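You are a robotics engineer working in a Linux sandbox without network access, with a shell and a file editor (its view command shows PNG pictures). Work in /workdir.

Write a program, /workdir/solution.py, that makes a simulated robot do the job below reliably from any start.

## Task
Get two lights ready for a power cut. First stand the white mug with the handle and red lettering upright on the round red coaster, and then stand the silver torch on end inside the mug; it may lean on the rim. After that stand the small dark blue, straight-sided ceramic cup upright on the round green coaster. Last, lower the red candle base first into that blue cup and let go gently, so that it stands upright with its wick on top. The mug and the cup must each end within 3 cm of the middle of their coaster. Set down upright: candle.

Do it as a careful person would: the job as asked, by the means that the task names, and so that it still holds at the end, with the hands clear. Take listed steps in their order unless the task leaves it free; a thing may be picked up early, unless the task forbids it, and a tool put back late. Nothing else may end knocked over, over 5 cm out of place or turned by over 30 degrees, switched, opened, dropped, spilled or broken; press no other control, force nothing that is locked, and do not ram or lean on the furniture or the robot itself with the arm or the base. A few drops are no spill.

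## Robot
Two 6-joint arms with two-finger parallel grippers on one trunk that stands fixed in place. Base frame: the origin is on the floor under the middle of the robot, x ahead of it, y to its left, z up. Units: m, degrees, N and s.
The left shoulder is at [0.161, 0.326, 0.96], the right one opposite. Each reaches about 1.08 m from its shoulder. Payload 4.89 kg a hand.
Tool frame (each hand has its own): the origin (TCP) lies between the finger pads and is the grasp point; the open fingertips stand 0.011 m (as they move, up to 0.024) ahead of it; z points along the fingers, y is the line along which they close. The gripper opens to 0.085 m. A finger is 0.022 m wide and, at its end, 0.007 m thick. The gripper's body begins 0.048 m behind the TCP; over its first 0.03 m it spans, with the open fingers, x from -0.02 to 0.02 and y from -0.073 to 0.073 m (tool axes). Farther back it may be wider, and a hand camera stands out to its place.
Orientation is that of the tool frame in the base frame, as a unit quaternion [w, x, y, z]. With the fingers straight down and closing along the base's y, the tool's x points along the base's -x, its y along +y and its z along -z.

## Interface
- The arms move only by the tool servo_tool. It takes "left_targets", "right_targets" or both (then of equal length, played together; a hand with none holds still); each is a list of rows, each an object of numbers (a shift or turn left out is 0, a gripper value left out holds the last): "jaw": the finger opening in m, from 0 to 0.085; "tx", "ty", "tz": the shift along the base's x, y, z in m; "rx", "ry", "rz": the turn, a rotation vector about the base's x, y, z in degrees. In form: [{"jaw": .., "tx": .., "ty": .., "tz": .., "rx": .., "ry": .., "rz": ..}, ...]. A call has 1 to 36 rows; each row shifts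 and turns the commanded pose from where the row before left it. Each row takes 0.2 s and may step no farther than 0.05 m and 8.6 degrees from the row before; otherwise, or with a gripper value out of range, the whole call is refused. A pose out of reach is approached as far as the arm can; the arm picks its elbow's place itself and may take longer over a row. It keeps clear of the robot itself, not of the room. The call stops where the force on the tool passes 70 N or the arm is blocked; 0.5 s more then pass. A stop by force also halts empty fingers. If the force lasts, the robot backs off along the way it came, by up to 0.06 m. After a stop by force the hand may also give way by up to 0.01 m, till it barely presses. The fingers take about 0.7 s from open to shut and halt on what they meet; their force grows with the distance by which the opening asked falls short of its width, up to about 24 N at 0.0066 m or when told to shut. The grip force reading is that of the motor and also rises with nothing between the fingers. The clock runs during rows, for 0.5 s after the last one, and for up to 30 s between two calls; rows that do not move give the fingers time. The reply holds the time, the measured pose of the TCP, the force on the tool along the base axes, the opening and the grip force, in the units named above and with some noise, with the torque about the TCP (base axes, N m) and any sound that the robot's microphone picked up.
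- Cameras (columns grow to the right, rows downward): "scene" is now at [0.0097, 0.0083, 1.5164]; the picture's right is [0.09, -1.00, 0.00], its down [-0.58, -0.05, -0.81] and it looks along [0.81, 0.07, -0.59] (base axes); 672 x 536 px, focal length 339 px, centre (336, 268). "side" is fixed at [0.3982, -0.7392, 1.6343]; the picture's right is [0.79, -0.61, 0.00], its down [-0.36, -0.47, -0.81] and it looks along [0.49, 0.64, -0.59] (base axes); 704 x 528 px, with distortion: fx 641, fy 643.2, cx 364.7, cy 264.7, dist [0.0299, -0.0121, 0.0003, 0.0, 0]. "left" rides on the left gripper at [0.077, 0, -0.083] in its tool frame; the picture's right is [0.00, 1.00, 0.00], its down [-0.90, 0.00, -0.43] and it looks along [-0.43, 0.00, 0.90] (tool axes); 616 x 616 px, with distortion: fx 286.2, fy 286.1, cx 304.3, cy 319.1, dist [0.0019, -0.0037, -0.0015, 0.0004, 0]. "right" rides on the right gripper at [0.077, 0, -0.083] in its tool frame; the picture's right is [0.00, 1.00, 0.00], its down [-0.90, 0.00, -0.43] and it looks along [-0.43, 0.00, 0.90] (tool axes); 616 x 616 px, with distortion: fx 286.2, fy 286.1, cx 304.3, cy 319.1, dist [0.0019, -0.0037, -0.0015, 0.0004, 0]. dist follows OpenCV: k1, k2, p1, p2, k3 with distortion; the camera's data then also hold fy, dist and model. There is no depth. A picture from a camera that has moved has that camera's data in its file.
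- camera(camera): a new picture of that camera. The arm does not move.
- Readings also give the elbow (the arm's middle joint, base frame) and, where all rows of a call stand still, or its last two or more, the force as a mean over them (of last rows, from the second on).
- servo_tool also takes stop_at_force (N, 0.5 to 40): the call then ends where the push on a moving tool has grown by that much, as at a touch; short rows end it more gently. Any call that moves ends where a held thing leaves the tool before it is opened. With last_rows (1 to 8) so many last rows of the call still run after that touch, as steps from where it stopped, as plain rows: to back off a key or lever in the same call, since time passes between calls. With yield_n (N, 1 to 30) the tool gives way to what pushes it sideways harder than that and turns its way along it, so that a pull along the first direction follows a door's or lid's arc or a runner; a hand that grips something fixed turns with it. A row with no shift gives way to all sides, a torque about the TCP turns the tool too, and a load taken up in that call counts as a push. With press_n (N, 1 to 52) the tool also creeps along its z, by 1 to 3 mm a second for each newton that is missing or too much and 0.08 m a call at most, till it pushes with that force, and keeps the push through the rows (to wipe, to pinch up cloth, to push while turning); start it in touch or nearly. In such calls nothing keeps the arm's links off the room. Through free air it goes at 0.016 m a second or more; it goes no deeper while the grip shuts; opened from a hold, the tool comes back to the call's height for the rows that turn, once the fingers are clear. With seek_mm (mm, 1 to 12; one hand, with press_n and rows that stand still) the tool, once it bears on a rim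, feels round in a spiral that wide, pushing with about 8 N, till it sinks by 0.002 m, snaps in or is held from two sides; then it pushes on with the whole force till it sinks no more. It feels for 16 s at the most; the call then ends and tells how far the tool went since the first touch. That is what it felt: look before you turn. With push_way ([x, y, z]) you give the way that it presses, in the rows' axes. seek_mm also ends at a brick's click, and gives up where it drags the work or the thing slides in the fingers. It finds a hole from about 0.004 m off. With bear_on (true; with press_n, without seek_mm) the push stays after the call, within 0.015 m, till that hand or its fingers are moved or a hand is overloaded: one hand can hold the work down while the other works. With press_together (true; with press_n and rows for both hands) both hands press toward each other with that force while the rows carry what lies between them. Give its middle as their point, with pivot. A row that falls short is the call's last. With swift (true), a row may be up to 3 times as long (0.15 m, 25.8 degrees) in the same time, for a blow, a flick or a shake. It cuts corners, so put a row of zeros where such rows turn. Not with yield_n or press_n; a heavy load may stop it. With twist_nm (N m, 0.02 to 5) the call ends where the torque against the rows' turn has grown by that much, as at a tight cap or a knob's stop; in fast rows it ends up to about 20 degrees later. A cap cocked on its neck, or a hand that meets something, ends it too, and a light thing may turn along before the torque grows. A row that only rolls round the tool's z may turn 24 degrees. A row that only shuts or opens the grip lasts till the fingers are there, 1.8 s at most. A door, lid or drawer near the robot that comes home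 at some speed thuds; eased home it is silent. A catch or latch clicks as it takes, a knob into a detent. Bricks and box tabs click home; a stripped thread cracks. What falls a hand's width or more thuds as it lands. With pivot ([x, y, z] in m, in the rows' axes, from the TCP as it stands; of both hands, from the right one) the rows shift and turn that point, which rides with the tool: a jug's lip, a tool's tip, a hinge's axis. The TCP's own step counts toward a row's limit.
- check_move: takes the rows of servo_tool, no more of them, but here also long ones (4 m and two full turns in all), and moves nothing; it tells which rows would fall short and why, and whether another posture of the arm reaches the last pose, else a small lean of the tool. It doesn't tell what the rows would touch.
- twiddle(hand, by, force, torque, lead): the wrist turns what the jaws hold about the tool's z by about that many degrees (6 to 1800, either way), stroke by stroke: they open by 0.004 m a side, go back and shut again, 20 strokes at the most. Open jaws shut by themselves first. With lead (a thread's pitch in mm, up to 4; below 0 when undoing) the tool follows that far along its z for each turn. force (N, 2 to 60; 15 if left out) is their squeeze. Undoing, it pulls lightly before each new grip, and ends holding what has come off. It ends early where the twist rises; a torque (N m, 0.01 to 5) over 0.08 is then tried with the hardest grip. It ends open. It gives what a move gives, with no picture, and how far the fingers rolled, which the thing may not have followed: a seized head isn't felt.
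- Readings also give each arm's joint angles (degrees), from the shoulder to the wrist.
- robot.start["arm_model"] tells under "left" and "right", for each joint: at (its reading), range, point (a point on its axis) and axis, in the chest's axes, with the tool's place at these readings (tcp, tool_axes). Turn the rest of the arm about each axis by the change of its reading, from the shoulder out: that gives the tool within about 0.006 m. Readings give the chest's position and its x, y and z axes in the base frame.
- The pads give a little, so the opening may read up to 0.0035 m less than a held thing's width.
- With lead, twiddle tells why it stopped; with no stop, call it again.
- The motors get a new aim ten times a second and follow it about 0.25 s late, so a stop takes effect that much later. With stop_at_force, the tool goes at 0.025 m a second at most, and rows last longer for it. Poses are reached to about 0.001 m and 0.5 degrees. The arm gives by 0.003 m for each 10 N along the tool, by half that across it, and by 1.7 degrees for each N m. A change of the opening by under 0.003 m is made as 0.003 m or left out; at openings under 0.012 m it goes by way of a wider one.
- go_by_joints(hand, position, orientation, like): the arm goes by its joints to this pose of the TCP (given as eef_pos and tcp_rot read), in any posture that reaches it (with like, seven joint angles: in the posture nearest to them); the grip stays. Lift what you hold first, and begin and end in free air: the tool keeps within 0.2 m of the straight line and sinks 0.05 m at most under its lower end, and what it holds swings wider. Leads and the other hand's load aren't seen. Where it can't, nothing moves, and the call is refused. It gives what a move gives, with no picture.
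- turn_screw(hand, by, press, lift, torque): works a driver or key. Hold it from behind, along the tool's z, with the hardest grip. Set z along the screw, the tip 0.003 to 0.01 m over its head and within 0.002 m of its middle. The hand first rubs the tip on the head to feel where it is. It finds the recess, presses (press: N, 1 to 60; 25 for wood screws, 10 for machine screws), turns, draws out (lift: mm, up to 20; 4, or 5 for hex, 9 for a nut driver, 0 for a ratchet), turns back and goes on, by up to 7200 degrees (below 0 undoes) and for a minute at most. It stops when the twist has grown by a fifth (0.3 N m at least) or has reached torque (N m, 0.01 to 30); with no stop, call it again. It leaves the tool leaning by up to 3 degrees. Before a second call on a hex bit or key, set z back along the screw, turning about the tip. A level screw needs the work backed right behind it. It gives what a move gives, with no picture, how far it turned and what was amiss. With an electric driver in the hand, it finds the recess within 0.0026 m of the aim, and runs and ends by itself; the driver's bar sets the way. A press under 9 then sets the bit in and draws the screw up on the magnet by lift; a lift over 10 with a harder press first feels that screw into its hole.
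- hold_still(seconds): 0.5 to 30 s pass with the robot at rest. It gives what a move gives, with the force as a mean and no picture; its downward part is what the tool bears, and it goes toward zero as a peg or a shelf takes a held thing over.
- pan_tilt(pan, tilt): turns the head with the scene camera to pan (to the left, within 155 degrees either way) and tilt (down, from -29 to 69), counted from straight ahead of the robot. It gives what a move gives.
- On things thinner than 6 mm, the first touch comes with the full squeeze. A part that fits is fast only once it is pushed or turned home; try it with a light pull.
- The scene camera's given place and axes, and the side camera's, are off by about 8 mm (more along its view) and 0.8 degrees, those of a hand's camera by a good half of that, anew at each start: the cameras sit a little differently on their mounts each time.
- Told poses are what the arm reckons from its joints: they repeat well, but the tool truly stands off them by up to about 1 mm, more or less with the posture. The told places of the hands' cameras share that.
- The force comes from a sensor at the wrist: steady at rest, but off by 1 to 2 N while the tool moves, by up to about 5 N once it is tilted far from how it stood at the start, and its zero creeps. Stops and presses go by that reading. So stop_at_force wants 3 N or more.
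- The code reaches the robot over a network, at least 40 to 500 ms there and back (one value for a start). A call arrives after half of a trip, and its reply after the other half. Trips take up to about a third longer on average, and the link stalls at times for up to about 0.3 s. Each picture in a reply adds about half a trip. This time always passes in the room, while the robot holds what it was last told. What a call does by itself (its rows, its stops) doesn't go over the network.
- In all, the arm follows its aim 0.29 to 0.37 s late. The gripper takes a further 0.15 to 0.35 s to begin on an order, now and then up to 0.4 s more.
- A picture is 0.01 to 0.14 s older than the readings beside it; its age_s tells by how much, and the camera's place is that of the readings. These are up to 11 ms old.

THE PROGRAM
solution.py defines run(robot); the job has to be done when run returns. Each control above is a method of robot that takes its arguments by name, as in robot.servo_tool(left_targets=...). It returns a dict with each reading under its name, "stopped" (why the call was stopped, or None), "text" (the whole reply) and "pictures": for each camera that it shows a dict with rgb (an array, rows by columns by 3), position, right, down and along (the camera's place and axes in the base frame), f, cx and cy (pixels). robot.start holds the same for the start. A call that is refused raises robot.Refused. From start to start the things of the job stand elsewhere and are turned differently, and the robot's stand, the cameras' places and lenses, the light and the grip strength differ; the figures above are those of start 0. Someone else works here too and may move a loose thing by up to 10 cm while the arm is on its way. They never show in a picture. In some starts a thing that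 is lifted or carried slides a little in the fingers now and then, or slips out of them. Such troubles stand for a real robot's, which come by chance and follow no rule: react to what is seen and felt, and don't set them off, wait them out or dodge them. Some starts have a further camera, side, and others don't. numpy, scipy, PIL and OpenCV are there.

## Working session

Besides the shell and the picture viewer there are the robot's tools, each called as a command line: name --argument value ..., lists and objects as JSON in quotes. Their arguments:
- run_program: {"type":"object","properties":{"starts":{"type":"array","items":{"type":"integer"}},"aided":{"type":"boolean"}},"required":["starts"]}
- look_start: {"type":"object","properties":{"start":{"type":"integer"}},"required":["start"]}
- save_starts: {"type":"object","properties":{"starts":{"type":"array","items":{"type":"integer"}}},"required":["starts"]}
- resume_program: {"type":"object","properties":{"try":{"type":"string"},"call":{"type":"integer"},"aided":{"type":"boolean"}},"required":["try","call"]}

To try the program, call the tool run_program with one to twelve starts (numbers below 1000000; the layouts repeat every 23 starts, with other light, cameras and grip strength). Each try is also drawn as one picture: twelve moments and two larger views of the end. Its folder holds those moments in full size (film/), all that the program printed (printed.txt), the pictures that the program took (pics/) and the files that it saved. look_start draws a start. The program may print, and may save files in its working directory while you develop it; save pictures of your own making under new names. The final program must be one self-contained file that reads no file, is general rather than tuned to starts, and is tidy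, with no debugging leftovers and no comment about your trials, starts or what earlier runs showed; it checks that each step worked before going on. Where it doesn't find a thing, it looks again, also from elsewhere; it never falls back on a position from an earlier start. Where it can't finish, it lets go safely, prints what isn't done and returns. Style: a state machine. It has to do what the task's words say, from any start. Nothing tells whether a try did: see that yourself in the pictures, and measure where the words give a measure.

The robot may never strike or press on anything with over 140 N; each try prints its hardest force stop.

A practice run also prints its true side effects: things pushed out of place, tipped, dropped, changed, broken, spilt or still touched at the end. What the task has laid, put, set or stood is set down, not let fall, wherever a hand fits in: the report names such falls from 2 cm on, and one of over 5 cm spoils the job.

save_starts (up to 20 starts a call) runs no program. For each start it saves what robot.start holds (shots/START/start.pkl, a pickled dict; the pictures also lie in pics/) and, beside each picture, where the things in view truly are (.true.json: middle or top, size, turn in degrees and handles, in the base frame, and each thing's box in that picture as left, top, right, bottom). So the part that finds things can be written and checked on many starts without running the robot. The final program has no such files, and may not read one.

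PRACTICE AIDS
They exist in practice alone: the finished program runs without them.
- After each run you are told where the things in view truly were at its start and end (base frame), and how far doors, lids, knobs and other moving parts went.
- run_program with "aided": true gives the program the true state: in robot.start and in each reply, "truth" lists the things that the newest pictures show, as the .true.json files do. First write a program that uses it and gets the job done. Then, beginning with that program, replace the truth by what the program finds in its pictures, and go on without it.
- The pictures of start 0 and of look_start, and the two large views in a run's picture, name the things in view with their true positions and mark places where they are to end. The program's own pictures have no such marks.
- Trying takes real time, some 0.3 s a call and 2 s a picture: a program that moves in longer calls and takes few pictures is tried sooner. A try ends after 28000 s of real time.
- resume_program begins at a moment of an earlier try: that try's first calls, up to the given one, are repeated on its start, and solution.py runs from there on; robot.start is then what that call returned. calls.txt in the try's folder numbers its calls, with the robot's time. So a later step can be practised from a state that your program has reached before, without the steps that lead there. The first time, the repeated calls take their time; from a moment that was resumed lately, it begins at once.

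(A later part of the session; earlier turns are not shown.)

```bash
cd /workdir && cat dev_log.py dev_truth.py truthworld.py cam.py m.py; cat t_fing2.py; head -40 t_plan.py
```

```text
# ---- dev only: logging
import pickle as _pk, traceback as _tb
_LOG=[]; _TXT=[]; _JOB=[None]; _STATE=['']
def _say(*a): _TXT.append(' '.join(str(x) for x in a))
def _r(v,n=3): return np.round(np.array(v,float),n).tolist()
_KEEP=('lettered mug','torch','ramekin','pillar candle','coaster','white mug')
class _Robot:
    def __init__(s,r): s.r=r; s.start=r.start; s.Refused=r.Refused; s.n=0; s.count={}
    def camera(s,camera):
        s.n+=1; out=s.r.camera(camera=camera); j=_JOB[0]; s.count[camera]=s.count.get(camera,0)+1
        _LOG.append(dict(call=s.n,cam=camera,index=s.count[camera],state=_STATE[0],readings={k:v for k,v in j.rig.readings.items() if k not in('pictures','truth','text')},
            truth=[t for t in out.get('truth',[]) if t['name'] in _KEEP],before={sh.name:t.pose for sh,t in j.things.items()},
            held=None if j.load is None else j.plan.thing.shape.name,kitchen=None if j.eyes.kitchen is None else j.eyes.kitchen.frame,
            camera={k:v for k,v in out['pictures'][camera].items() if k!='rgb'}))
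        return out
    def __getattr__(s,name):
        def call(**kw):
            s.n+=1; out=getattr(s.r,name)(**kw); h='left' if 'left_targets' in kw else 'right'
            if name=='servo_tool':
                rows=kw[h+'_targets']
                _say('   #%d t%.0f'%(s.n,out['time_s']),h[0],len(rows),'jaw' if 'jaw' in rows[0] else 'g%s'%kw.get('stop_at_force',''),_r(out[h+'_eef_pos'],4),'F',out[h+'_wrist_force'],'gap',out[h+'_finger_gap'],(out['stopped'] or '')[:80],out.get('sound','') or '')
            else: _say('   #%d'%s.n,name,kw)
            return out
        return call
def _wrap(name):
    f=getattr(Job,name)
    def g(self):
        _STATE[0]=name; _say(name.upper()); out=f(self)
        if name=='approach' and self.plan: p=self.plan; _say('   plan',p.thing.shape.name,p.arm.name,'->',p.support.shape.name,'cost %.2f tilt %.0f/%.0f head %.0f/%.0f'%(p.cost,np.arccos(-p.pick[2,2])/DEG,np.arccos(-p.put[2,2])/DEG,heading(p.pick[:3,2])/DEG,heading(p.put[:3,2])/DEG))
        return out
    setattr(Job,name,g)
for _n in 'survey choose search approach close_in grasp lift carry aim lower let_go retreat inspect give_up'.split():
    if hasattr(Job,_n): _wrap(_n)
_look=Eyes.look
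def _look2(self,arm,held=None):
    old=dict(self.things); _look(self,arm,held); e=_LOG[-1]; e['after']={sh.name:t.pose for sh,t in self.things.items()}; o=[]
    for sh in SHAPES:
        a,b=old.get(sh),self.things.get(sh)
        if a is not None and b is None: o.append(sh.name+' LOST')
        elif a is None and b is not None: o.append('%s FOUND %s lean %.0f'%(sh.name,_r(b.middle),b.lean/DEG))
        elif a is not None and (norm(a.middle-b.middle)>0.003 or a.axis@b.axis<np.cos(3*DEG)): o.append('%s%s moved %s turned %.0f'%(sh.name,'(held)'*(sh is held),_r((b.middle-a.middle)*1000,0),np.arccos(min(1,a.axis@b.axis))/DEG))
    _say('   #%d look %s%d'%(e['call'],arm.name,e['index']),'; '.join(o))
Eyes.look=_look2
def run(robot):
    _JOB[0]=job=Job(_Robot(robot))
    try: job.run()
    except Exception: _say(_tb.format_exc()); print(_tb.format_exc()[-600:])
    open('log.txt','w').write('\n'.join(_TXT)+'\n')
    _pk.dump(dict(log=_LOG,start={k:v for k,v in robot.start.items()}),open('log.pkl','wb'))

# ---- dev only: truth instead of vision
class Eyes:
    def __init__(s,rig): s.rig=rig; s.things={}; s.lost={}; s.kitchen=None
    def find_kitchen(s):
        s.kitchen,s.T0=world_from(s.rig.robot.start['truth']); return True
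    def look(s,arm,held=None):
        r=s.rig.robot.camera(camera=arm.name); th=r['truth']
        s.seen=th
        for shape,t in things_from(th,s.kitchen,s.things,s.T0).items(): s.things[shape]=t
def world_from(th):
    g=lambda n:[t for t in th if t['name']==n and 'centre' in t]
    mug=g('lettered mug')[0]; a=(mug['yaw']+118)*DEG
    R=make_pose(np.zeros(3),level(np.array(a)),UP)
    fr=shifted(R,np.array([*mug['centre'][:2],0.91])+R[:3,:3]@[0.617-0.849,0.452-0.265,0])
    k=Kitchen(fr); T={}
    up=lambda t:make_pose(np.array([*t['centre'][:2],t['foot_top_z'][0]]),level(np.array(t['yaw']*DEG)),UP)
    m=up(mug); T[MUG]=Thing(MUG,shifted(m,-0.0195*m[:3,0]))
    cs=sorted(g('coaster'),key=lambda t:-k.local(np.array(t['centre']))[1])
    T[RED_COASTER]=Thing(RED_COASTER,up(cs[0])); T[GREEN_COASTER]=Thing(GREEN_COASTER,up(cs[-1]))
    T[CUP]=Thing(CUP,up(g('ramekin')[0])); T[CANDLE]=Thing(CANDLE,up(g('pillar candle')[0]))
    t=g('torch')[0]; u=level(np.array(t['yaw']*DEG)); T[TORCH]=Thing(TORCH,make_pose(np.array(t['centre'])-0.0835*u,-UP,u))
    return k,T
def things_from(th,k,old,T0):
    g=lambda n,key='centre':[t for t in th if t['name']==n and key in t]; T={}
    def frame(foot,z,x):
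        x=np.array(x,float); x=x-z*(x@z)
        if norm(x)<0.1: x=np.cross(z,Y)
        return make_pose(np.array(foot),unit(x),z)
    for t in g('coaster'):
        c=np.array(t['centre']); sh=min(COASTERS,key=lambda s:norm(old.get(s,T0[s]).foot-c)); T[sh]=Thing(sh,make_pose(c-0.003*UP,X,UP))
    for sh,n,n2 in ((MUG,'lettered mug','white mug'),(CUP,'ramekin','ramekin'),(CANDLE,'pillar candle','')):
        for t in g(n):
            x=level(np.array(t['yaw']*DEG)); c=np.array(t['centre'])-0.0195*x*(sh is MUG); z=UP
            if t['tilt']>3 and g(n2,'top'): z=unit(c-np.array(g(n2,'top')[0]['top']))
            elif t['tilt']>3: z=np.cos(t['tilt']*DEG)*UP+np.sin(t['tilt']*DEG)*np.cross(x,UP)
            T[sh]=Thing(sh,frame(c-z*sh.height/2,z,x))
    for t in g('torch'):
        c=np.array(t['centre']); z=level(np.array(t['yaw']*DEG))*np.cos(t['tilt']*DEG)+UP*np.sin(t['tilt']*DEG)*np.sign(c[2]-t['handles'][0][2])
        T[TORCH]=Thing(TORCH,frame(c-z*0.0835,z,old[TORCH].pose[:3,0] if TORCH in old else -UP))
    return T
import json,cv2,numpy as np
def load(path):
    d=json.load(open(path+'.json')); d['rgb']=cv2.imread(path+'.png')[...,::-1].copy(); return d
def KD(d): return np.array([[d['f'],0,d['cx']],[0,d.get('fy',d['f']),d['cy']],[0,0,1.]]), np.array(d.get('dist',np.zeros(5)),float)
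def Rm(d): return np.array([d['right'],d['down'],d['along']],float)
def proj(d,P):
    K,D=KD(d); c=(np.atleast_2d(P)-d['position'])@Rm(d).T
    return cv2.projectPoints(c.astype(float),np.zeros(3),np.zeros(3),K,D)[0][:,0]
def ray(d,uv):
    K,D=KD(d); n=cv2.undistortPoints(np.array(uv,float).reshape(-1,1,2),K,D)[:,0]
    v=np.c_[n,np.ones(len(n))]@Rm(d); return v/np.linalg.norm(v,axis=1,keepdims=True)
def onplane(d,uv,ax,val):
    v=ray(d,uv); p=np.array(d['position']); return p+v*((val-p[ax])/v[:,ax])[:,None]
def tri(obs):
    A=np.zeros((3,3));b=np.zeros(3)
    for d,uv in obs:
        v=ray(d,uv)[0]; M=np.eye(3)-np.outer(v,v); A+=M; b+=M@d['position']
    return np.linalg.solve(A,b)
def crop(d,x0,y0,w,h,k,gamma=0.6,step=20):
    im=cv2.resize(d['rgb'][y0:y0+h,x0:x0+w],None,fx=k,fy=k,interpolation=cv2.INTER_CUBIC)
    im=(255*(im/255.)**gamma).astype(np.uint8)
    for x in range((x0//step+1)*step,x0+w,step):
        X=int((x-x0+.5)*k); cv2.line(im,(X,0),(X,8),(255,255,0),1); cv2.putText(im,str(x),(X-12,20),0,0.4,(255,255,0),1)
    for y in range((y0//step+1)*step,y0+h,step):
        Y=int((y-y0+.5)*k); cv2.line(im,(0,Y),(8,Y),(255,255,0),1); cv2.putText(im,str(y),(10,Y+4),0,0.4,(255,255,0),1)
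    return im
import sys,cv2
from mont import mont
# usage: m.py out cols scale files...
out,cols,scale=sys.argv[1],int(sys.argv[2]),float(sys.argv[3])
ims=[]
for f in sys.argv[4:]:
    im=cv2.imread(f)[...,::-1].copy()
    cv2.putText(im,f.split('/')[-1][:-4],(5,22),0,0.7,(255,255,0),2)
    ims.append(im)
mont(ims,cols,'/workdir/view/'+out+'.png',scale)
exec(open('t_fing.py').read().split("if __name__")[0])
import time
# params: strip x,yi,yo,zt,zb ; far x ; palm x,y,yv,z,zv ; knuckle x,y0,z0,y1,z1
p0=np.array([0.011,0.0436,0.0495,0.011,-0.0265,-0.011,0.0426, 0.02,0.013,0.0065,-0.05,-0.0535, 0.0195,0.031,-0.04,0.018,-0.057])
def segs(p):
    x,yi,yo,zt,zb,xf,yf,px,py,pv,pz,pzv,kx,ky0,kz0,ky1,kz1=p
    S=[[(x,yi,zb),(x,yi,zt-0.003)],[(x,yo,zt-0.003),(x,yo,zb)],[(x,yo,zb),(x,yi,zb)],[(xf,yf,zb),(xf,yf,zt-0.003)],
       [(px,py,pz),(px,pv,pz)],[(px,pv,pz),(px,0,pzv)],[(px,py,pz-0.003),(px,py,pz)],[(kx,ky0,kz0),(kx,ky1,kz1)]]
    S=np.array(S); return np.concatenate([S,S*[1,-1,1]])
def pts(p):
    x,yi,yo,zt,zb,xf,yf,px,py,pv,pz,pzv,kx,ky0,kz0,ky1,kz1=p
    return np.array([(x,yi,zt-.001),(x,yo,zt-.001),(x,yo,zb),(x,yi,zb),(x,-yi,zt-.001),(x,-yo,zt-.001),(x,-yo,zb),(x,-yi,zb),(xf,yf,zb),(xf,-yf,zb),(px,-py,pz),(px,-pv,pz),(px,0,pzv),(px,pv,pz),(px,py,pz),(kx,ky0,kz0),(kx,-ky0,kz0)])
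def pr(C,K,P):
    c=(P-origin(C)[...,None,:])@C[...,:3,:3]; return c[...,:2]/c[...,2:]*K[0,0]+K[:2,2]
A=[(425,366),(439,366),(490,434),(473,434),(206,366),(192,366),(151,434),(168,434),(452,483),(186,483),(254,517),(290,517),(325,526),(360,517),(395,517),(467,490),(177,485)]
B=[(418,381),(432,381),(483,456),(464,457),(193,382),(179,382),(130,459),(148,459),(443,506),(168,508),(233,553),(269,553),(308,564),(346,552),(383,552),(461,518),(153,520)]
K=D[0]['K']; SIG=np.array([.004,.004,.004,.005,.005,.005])
ps=np.array([.0002,.0003,.001,.001,.001,.0005,.0002]+[.01]*5+[.001]+[.01]*4)
def r0(v):
    p=v[:17]; o=[(p-p0)/ps,v[17:23]/SIG,v[23:]/SIG]
    for s,uv,kn in ((v[17:23],A,[(438,580),(220,570)]),(v[23:],B,[(432,600),(183,603)])):
        C=M@twisted(s); o.append((pr(C,K,pts(p))-uv).ravel())
        for sg,q in zip(segs(p)[[7,15]],kn):
            a,b=pr(C,K,sg); t=unit(b-a); o.append([t[0]*(q[1]-a[1])-t[1]*(q[0]-a[0])])
    return np.concatenate(o)
f=least_squares(r0,np.r_[p0,np.zeros(12)],x_scale=0.001); p=f.x[:17]; print(p,f.x[17:],np.abs(f.fun).max())
sh=np.linspace(0.12,0.88,7)[:,None]
def samples(p):
    S=segs(p); return (S[:,None,0]+sh*(S[:,None,1]-S[:,None,0])).reshape(-1,3), np.repeat(unit(S[:,1]-S[:,0]),len(sh),0)
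def geom(C,P,T):
    uv=pr(C,K,P); t=unit(pr(C,K,P+1e-4*T)-uv); return uv,t[...,::-1]*[1,-1]
def look(g,uv): return ndimage.map_coordinates(g,[uv[...,1],uv[...,0]],order=1,mode='nearest')
def coarse(d,p):
    P,T=samples(p); st=np.arange(-0.012,0.0121,0.0008); sz=np.arange(-0.018,0.0181,0.001)
    sft=np.stack(grid(st,st,sz),-1); C=shifted(np.tile(M,(len(sft),1,1)),sft@M[:3,:3].T)
    uv=pr(C,K,P); _,n=geom(M,P,T)
    sc=np.minimum(np.abs(look(d['g'],uv+2*n)-look(d['g'],uv-2*n)),0.3).mean(-1)
    return np.r_[sft[sc.argmax()],0,0,0],sc.max()
def match(d,s,p,rg):
    P,T=samples(p); uv,n=geom(M@twisted(s),P,T); k=np.arange(-rg,rg+.01,0.25)
    q=uv[:,None]+k[:,None]*n[:,None]; e=np.abs(look(d['g'],q+n[:,None]*.7)-look(d['g'],q-n[:,None]*.7))
    b=e.argmax(1); ok=(b>0)&(b<len(k)-1)&(e.max(1)>0.04)&(uv[:,1]<612)
    return uv+k[b][:,None]*n,n,ok
def res(s,p,m):
    q,n,ok=m; return np.r_[dot(pr(M@twisted(s),K,samples(p)[0])-q,n)[ok],s/SIG*0.7]
t0=time.time()
for d in D: d['x'],d['sc']=coarse(d,p)
print(time.time()-t0)
for it in range(5):
    for d in D:
        for rg in (3,2):
            d['m']=match(d,d['x'],p,rg); d['x']=least_squares(res,d['x'],args=(p,d['m']),loss='soft_l1',f_scale=0.4,x_scale=0.001).x
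    # joint gauss-newton with Schur complement
    for sub in range(2):
        H=np.diag(1/ps**2)*0.5; g=-(p-p0)/ps**2*0.5; keep=[]
        for d in D:
            r=res(d['x'],p,d['m']); w=1/np.sqrt(1+(r/0.4)**2); w[-6:]=1
            Js=np.array([(res(d['x']+e*1e-6,p,d['m'])-r)/1e-6 for e in np.eye(6)]).T
            Jp=np.array([(res(d['x'],p+e*1e-6,d['m'])-r)/1e-6 for e in np.eye(17)]).T
            a=np.linalg.inv(Js.T*w@Js); b=Js.T*w@Jp
            H+=Jp.T*w@Jp-b.T@a@b; g+=-Jp.T*w@r+b.T@a@(Js.T*w@r); keep.append((a,b,Js.T*w@r))
        dp=np.linalg.solve(H,g); p=p+dp
        for d,(a,b,c) in zip(D,keep): d['x']=d['x']-a@(c+b@dp)
    Xs=np.array([d['x'] for d in D]); q=[(np.abs(res(d['x'],p,d['m'])[:-6])<0.7).sum() for d in D]
    print(np.round(p*1000,2),np.median(q),min(q))
print(Xs.mean(0),Xs.std(0)); print(np.round(Xs[:2]*[1000,1000,1000,57.3,57.3,57.3],2)); print(sorted(q)[:10],sorted(round(d['sc'],2) for d in D)[:10])
pickle.dump((p,Xs,segs(p)),open('fing.pkl','wb'))
exec(open('parts/p1_geometry.py').read()+open('parts/p2_world.py').read())
import pickle,time
from lay import truth
def world(s):
    th=truth(s); st=pickle.load(open(f'shots/{s}/start.pkl','rb'))
    g=lambda n:[t for t in th if t['name']==n and 'centre' in t]
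    mug=g('lettered mug')[0]; a=(mug['yaw']+118)*DEG
    R=make_pose(np.zeros(3),level(np.array(a)),UP)
    fr=shifted(R,np.array([*mug['centre'][:2],0.91])+R[:3,:3]@[0.617-0.849,0.452-0.265,0])
    k=Kitchen(fr); T={}
    up=lambda t:make_pose(np.array([*t['centre'][:2],t['foot_top_z'][0]]),level(np.array(t['yaw']*DEG)),UP)
    m=up(mug); T[MUG]=Thing(MUG,shifted(m,-0.0195*m[:3,0]))
    cs=sorted(g('coaster'),key=lambda t:-k.local(np.array(t['centre']))[1])
    T[RED_COASTER]=Thing(RED_COASTER,up(cs[0])); T[GREEN_COASTER]=Thing(GREEN_COASTER,up(cs[1]))
    T[CUP]=Thing(CUP,up(g('ramekin')[0])); T[CANDLE]=Thing(CANDLE,up(g('pillar candle')[0]))
    t=g('torch')[0]; u=level(np.array(t['yaw']*DEG)); T[TORCH]=Thing(TORCH,make_pose(np.array(t['centre'])-0.0835*u,-UP,u))
    return st,k,T
if __name__=='__main__':
  for s in range(23):
    st,k,T=world(s); arms=[Arm(h,st) for h in ('left','right')]; line=f'{s:2d}'; t0=time.time()
    for shape,sup in STEPS:
        th=T[shape]; others=[x for sh,t in T.items() if sh not in (shape,) for x in t.solids()]
        goal=rest_pose(T[sup]); line+=' | '+shape.name[-3:]
        for arm in arms:
            best=None
            for g in grips_for(th):
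                sp=Space(arm,k.solids(('worktop',))+others+th.handle()+[Box(shifted(k.boxes['worktop'].pose,-0.004*UP),k.boxes['worktop'].half)],g.approach_jaw)
                def cost(P,Q):
                    q=arm.solve(P); q2=arm.solve(Q); gap=np.minimum(sp.gap(q),sp.gap(q2))
                    return np.where(gap>0.002,arm.strain(q)+0.5*(np.maximum(0,0.03-gap)/0.03)**2+0.2*(q[:,4]-np.pi/2)**2,np.inf),gap,q
                P=spun(th.pose,spins_for(th))@g.pose; c1,g1,q1=cost(P,backed(P,STANDOFF))
                Q=spun(goal,HEADINGS)@g.pose; c2,g2,q2=cost(Q,shifted(Q,UP*hover_height(T[sup])))
                c=c1.min()+c2.min()+g.cost
                if np.isfinite(c) and (best is None or c<best[0]): best=(c,np.arccos(-g.pose[2,2])/DEG,'f' if g.pose[0,0]>0 else ' ',g1[c1.argmin()],g2[c2.argmin()])
            line+=f' {arm.name[0]}:'+('      -        ' if best is None else '%.1f %2.0f%s %3.0f %3.0f'%(best[0],best[1],best[2],best[3]*1000,best[4]*1000))
        T[shape]=Thing(shape,spun(goal,-1.5) )
    print(line,round(time.time()-t0,1))
```

```bash
cd /workdir && ls runs/ && ls runs/008_start24 runs/008_start24/pics | head -70 && grep -v '#.* t[0-9]' runs/008_start24/log.txt | head -120; cat mont.py
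```

```text
003_start0
004_start0
005_start0
006_start13
006_start23
006_start3
007_start13
007_start28
007_start3
008_start17
008_start18
008_start21
008_start24
008_start25
008_start27
008_start29
008_start31
008_start34
008_start37
008_start38
008_start39
009_start0
runs/008_start24:
calls.txt
film
film.png
log.pkl
log.txt
pics
printed.txt
solution.py

runs/008_start24/pics:
000_left.json
000_left.png
000_right.json
000_right.png
000_scene.json
000_scene.png
000_side.json
000_side.png
004_right.json
004_right.png
008_right.json
008_right.png
012_right.json
012_right.png
016_right.json
016_right.png
021_right.json
021_right.png
027_right.json
027_right.png
031_right.json
031_right.png
036_right.json
036_right.png
040_right.json
040_right.png
044_right.json
044_right.png
048_right.json
048_right.png
052_right.json
052_right.png
056_right.json
056_right.png
060_right.json
060_right.png
065_right.json
065_right.png
069_right.json
069_right.png
073_right.json
073_right.png
076_right.json
076_right.png
078_right.json
078_right.png
082_right.json
082_right.png
085_right.json
085_right.png
089_right.json
089_right.png
091_right.json
091_right.png
095_right.json
095_right.png
100_right.json
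100_right.png
103_right.json
SURVEY
CHOOSE
SEARCH
   #3 look right1 blue cup FOUND [1.096, -0.336, 0.933] lean 0; candle FOUND [0.791, -0.382, 0.955] lean 0; green coaster FOUND [0.899, -0.326, 0.913] lean 0; red coaster FOUND [1.009, -0.189, 0.913] lean 0; white mug FOUND [0.908, 0.233, 0.998] lean 0; torch FOUND [0.75, -0.191, 0.932] lean 90
CHOOSE
APPROACH
   plan white mug right -> red coaster cost 1.43 tilt 55/55 head 52/0
CLOSE_IN
   #6 look right2 
CLOSE_IN
   #9 look right3 
CLOSE_IN
   #12 look right4 
GRASP
LIFT
CARRY
   #16 look right5 white mug(held) moved [-1.0, 3.0, -1.0] turned 0
CARRY
   #20 look right6 
LOWER
   #23 look right7 
LET_GO
RETREAT
   #27 look right8 
CHOOSE
APPROACH
   plan torch right -> white mug cost 0.43 tilt 26/64 head 134/0
CLOSE_IN
   #30 look right9 
CLOSE_IN
   #33 look right10 
CLOSE_IN
   #36 look right11 
GRASP
LIFT
CARRY
   #39 look right12 
CARRY
   #42 look right13 
LOWER
   #45 look right14 
LET_GO
RETREAT
   #49 look right15 torch moved [4.0, -2.0, 0.0] turned 3
CHOOSE
APPROACH
   plan blue cup right -> green coaster cost 0.39 tilt 40/40 head 25/-0
CLOSE_IN
   #52 look right16 
CLOSE_IN
   #55 look right17 blue cup moved [-63.0, -7.0, 0.0] turned 0
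RETREAT
   #57 look right18 
CHOOSE
APPROACH
   plan blue cup right -> green coaster cost 0.13 tilt 30/30 head 22/-0
CLOSE_IN
   #59 look right19 
CLOSE_IN
   #62 look right20 
CLOSE_IN
   #65 look right21 
GRASP
LIFT
CARRY
   #68 look right22 blue cup(held) moved [2.0, 4.0, -1.0] turned 0
CARRY
   #70 look right23 
LOWER
   #73 look right24 
LET_GO
RETREAT
   #77 look right25 
CHOOSE
APPROACH
   plan candle right -> blue cup cost 0.14 tilt 15/15 head -7/-0
CLOSE_IN
   #80 look right26 
CLOSE_IN
   #83 look right27 
CLOSE_IN
   #86 look right28 
GRASP
LIFT
CARRY
   #89 look right29 
CARRY
   #92 look right30 
LOWER
   #95 look right31 
LET_GO
RETREAT
   #99 look right32 
CHOOSE
INSPECT
   #101 look right33 
CHOOSE
import pickle,numpy as np,cv2,sys
def mont(ims,cols,name,scale=1):
    ims=[cv2.resize(i,None,fx=scale,fy=scale,interpolation=cv2.INTER_AREA if scale<1 else cv2.INTER_CUBIC) if scale!=1 else i for i in ims]
    h=max(i.shape[0] for i in ims); w=max(i.shape[1] for i in ims)
    rows=(len(ims)+cols-1)//cols
    out=np.zeros((rows*h,cols*w,3),np.uint8)
    for k,i in enumerate(ims):
        out[k//cols*h:k//cols*h+i.shape[0],k%cols*w:k%cols*w+i.shape[1]]=i
    cv2.imwrite(name,out[...,::-1])
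if __name__=='__main__':
  for cam in ['scene','side']:
    for b in range(4):
        ims=[]
        for s in range(b*6,b*6+6):
            st=pickle.load(open(f'shots/{s}/start.pkl','rb'))
            im=st['pictures'][cam]['rgb'].copy()
            cv2.putText(im,str(s),(10,30),0,1,(255,255,0),2)
            ims.append(im)
        mont(ims,3,f'view/{cam}{b}.png')
```

```bash
cd /workdir && python m.py a 5 0.6 $(ls runs/008_start24/pics/*_right.png | tail -n +2 | sed -n '1,15p')
```

```text
(no output)
```

View /workdir/view/a.png

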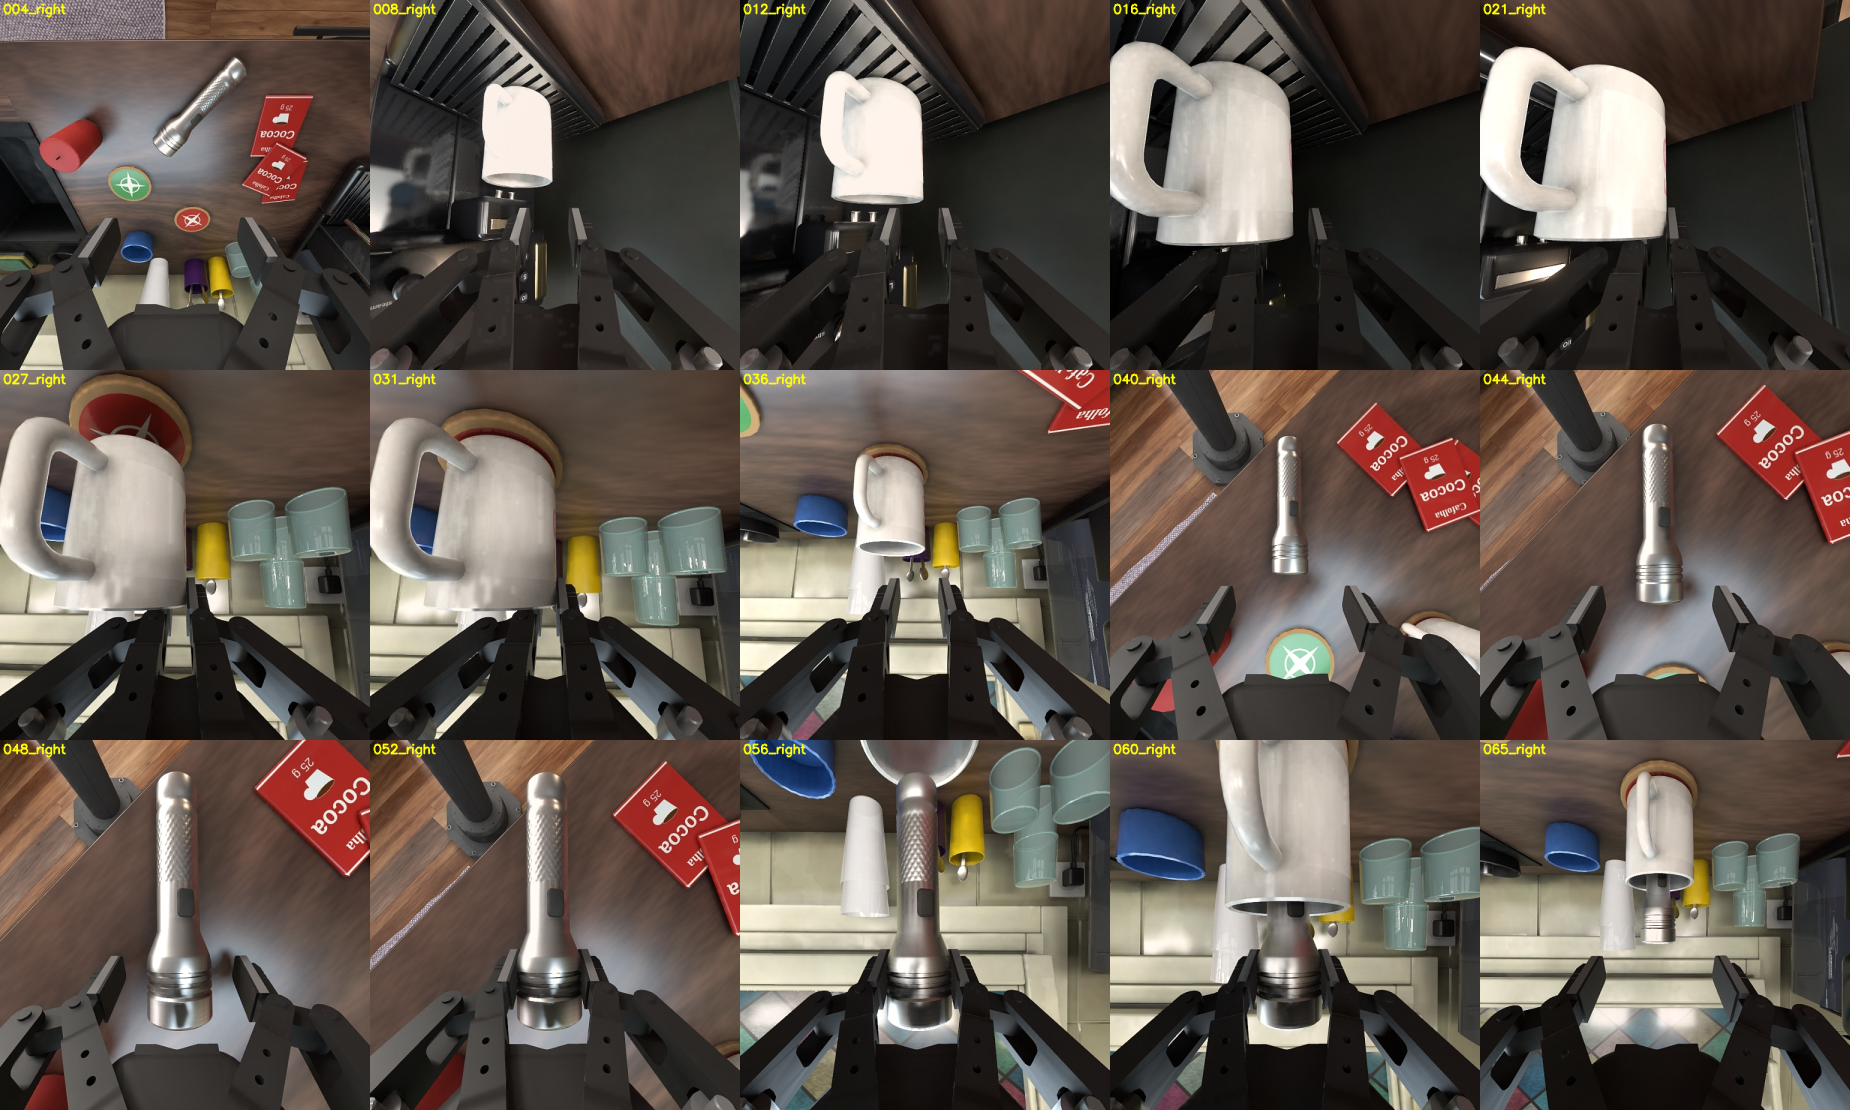

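```bash
cd /workdir && python m.py a 6 0.5 $(ls runs/008_start24/pics/*_right.png | tail -n +2 | sed -n '16,33p')
```

```text
(no output)
```

View /workdir/view/a.png

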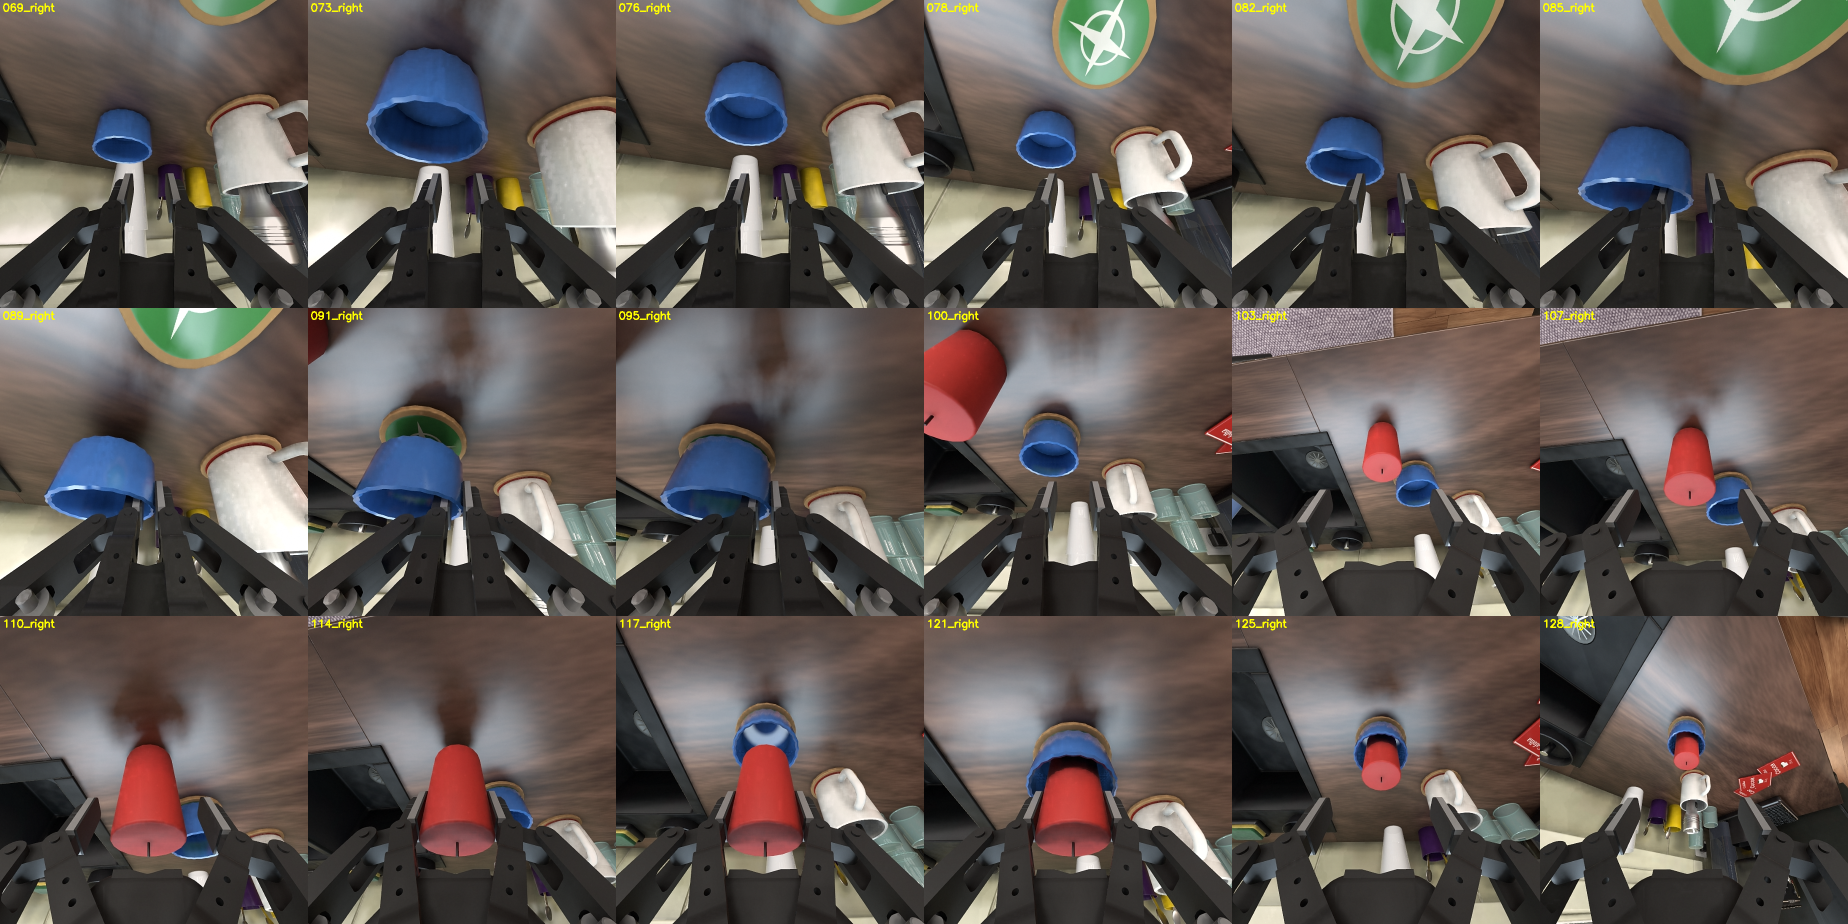

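```bash
cd /workdir && python m.py a 3 0.85 shots/{0,4,6,11,16,20}/pics/*scene.png; ls shots/0 shots/0/pics; cat ov.py; cat t_fing.py | head -30
```

```text
shots/0:
pics
start.pkl

shots/0/pics:
000_left.json
000_left.png
000_left.true.json
000_right.json
000_right.png
000_right.true.json
000_scene.json
000_scene.png
000_scene.true.json
000_side.json
000_side.png
000_side.true.json
exec(open('t_plan.py').read().split("if __name__")[0])
import cam,sys
from mont import mont
def draw_boxes(d,k,names,im):
    for n in names:
        b=k.boxes[n]; c=np.array(list(itertools.product((-1,1),repeat=3)))*b.half
        for i in range(8):
            for j in range(i):
                if (c[i]!=c[j]).sum()==1:
                    P=apply(b.pose,np.linspace(c[i],c[j],40)); z=(P-d['position'])@np.array(d['along'])
                    uv=cam.proj(d,P); loc=(P-d['position'])@cam.Rm(d).T; ok=(z>0.03)&(np.abs(loc[:,:2]).max(1)<1.3*z)
                    for a in range(39):
                        if ok[a] and ok[a+1]: cv2.line(im,tuple(int(v) for v in uv[a]),tuple(int(v) for v in uv[a+1]),(0,255,0),1)
if __name__=='__main__':
    st,k,T=world(0); ims=[]
    for f in sys.argv[1:]:
        d=cam.load(f); im=(255*(d['rgb']/255.)**0.55).astype(np.uint8)
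        draw_boxes(d,k,['drip tray','machine',"machine's panel",'spout','steam wand','steam pipe'],im); ims.append(im[::-1,::-1].copy())
    mont(ims,3,'view/a.png',0.85)
exec(open('parts/p1_geometry.py').read())
from cam import *
import pickle
np.set_printoptions(precision=4,suppress=True,linewidth=150)
def pose_of(r,h):
    w,x,y,z=r[h+'_tcp_rot']; T=np.eye(4); T[:3,:3]=Rotation.from_quat([x,y,z,w]).as_matrix(); T[:3,3]=r[h+'_eef_pos']; return T
def campose(d):
    T=np.eye(4); T[:3,:3]=Rm(d).T; T[:3,3]=d['position']; return T
D=[]
for s in range(40):
    st=pickle.load(open(f'shots/{s}/start.pkl','rb'))
    for h in ['left','right']:
        d=st['pictures'][h]; K,Di=KD(d)
        g=cv2.undistort(d['rgb'],K,Di).astype(np.float32).mean(-1)
        g=np.log(cv2.GaussianBlur(g,(0,0),0.9)+12)
        D.append(dict(s=s,h=h,g=g,K=K,M=np.linalg.inv(pose_of(st,h))@campose(d),rgb=d['rgb']))
M=np.mean([d['M'] for d in D],0)
if __name__=='__main__':
    print(M, np.std([d['M'] for d in D],0).max())
    # rough back-projection of features in the mean picture
    import mont
    d=D[1]
    def back(uv,x=None,z=None):
        v=np.c_[(np.array(uv,float)-d['K'][:2,2])/286.2,np.ones(len(uv))]@M[:3,:3].T
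        t=(x-M[0,3])/v[:,0] if z is None else (z-M[2,3])/v[:,2]
        return M[:3,3]+v*t[:,None]
    mont.mont([crop(D[1],110,350,400,266,3,0.6,10),crop(D[6],110,350,400,266,3,0.6,10)],1,'view/a.png')
```

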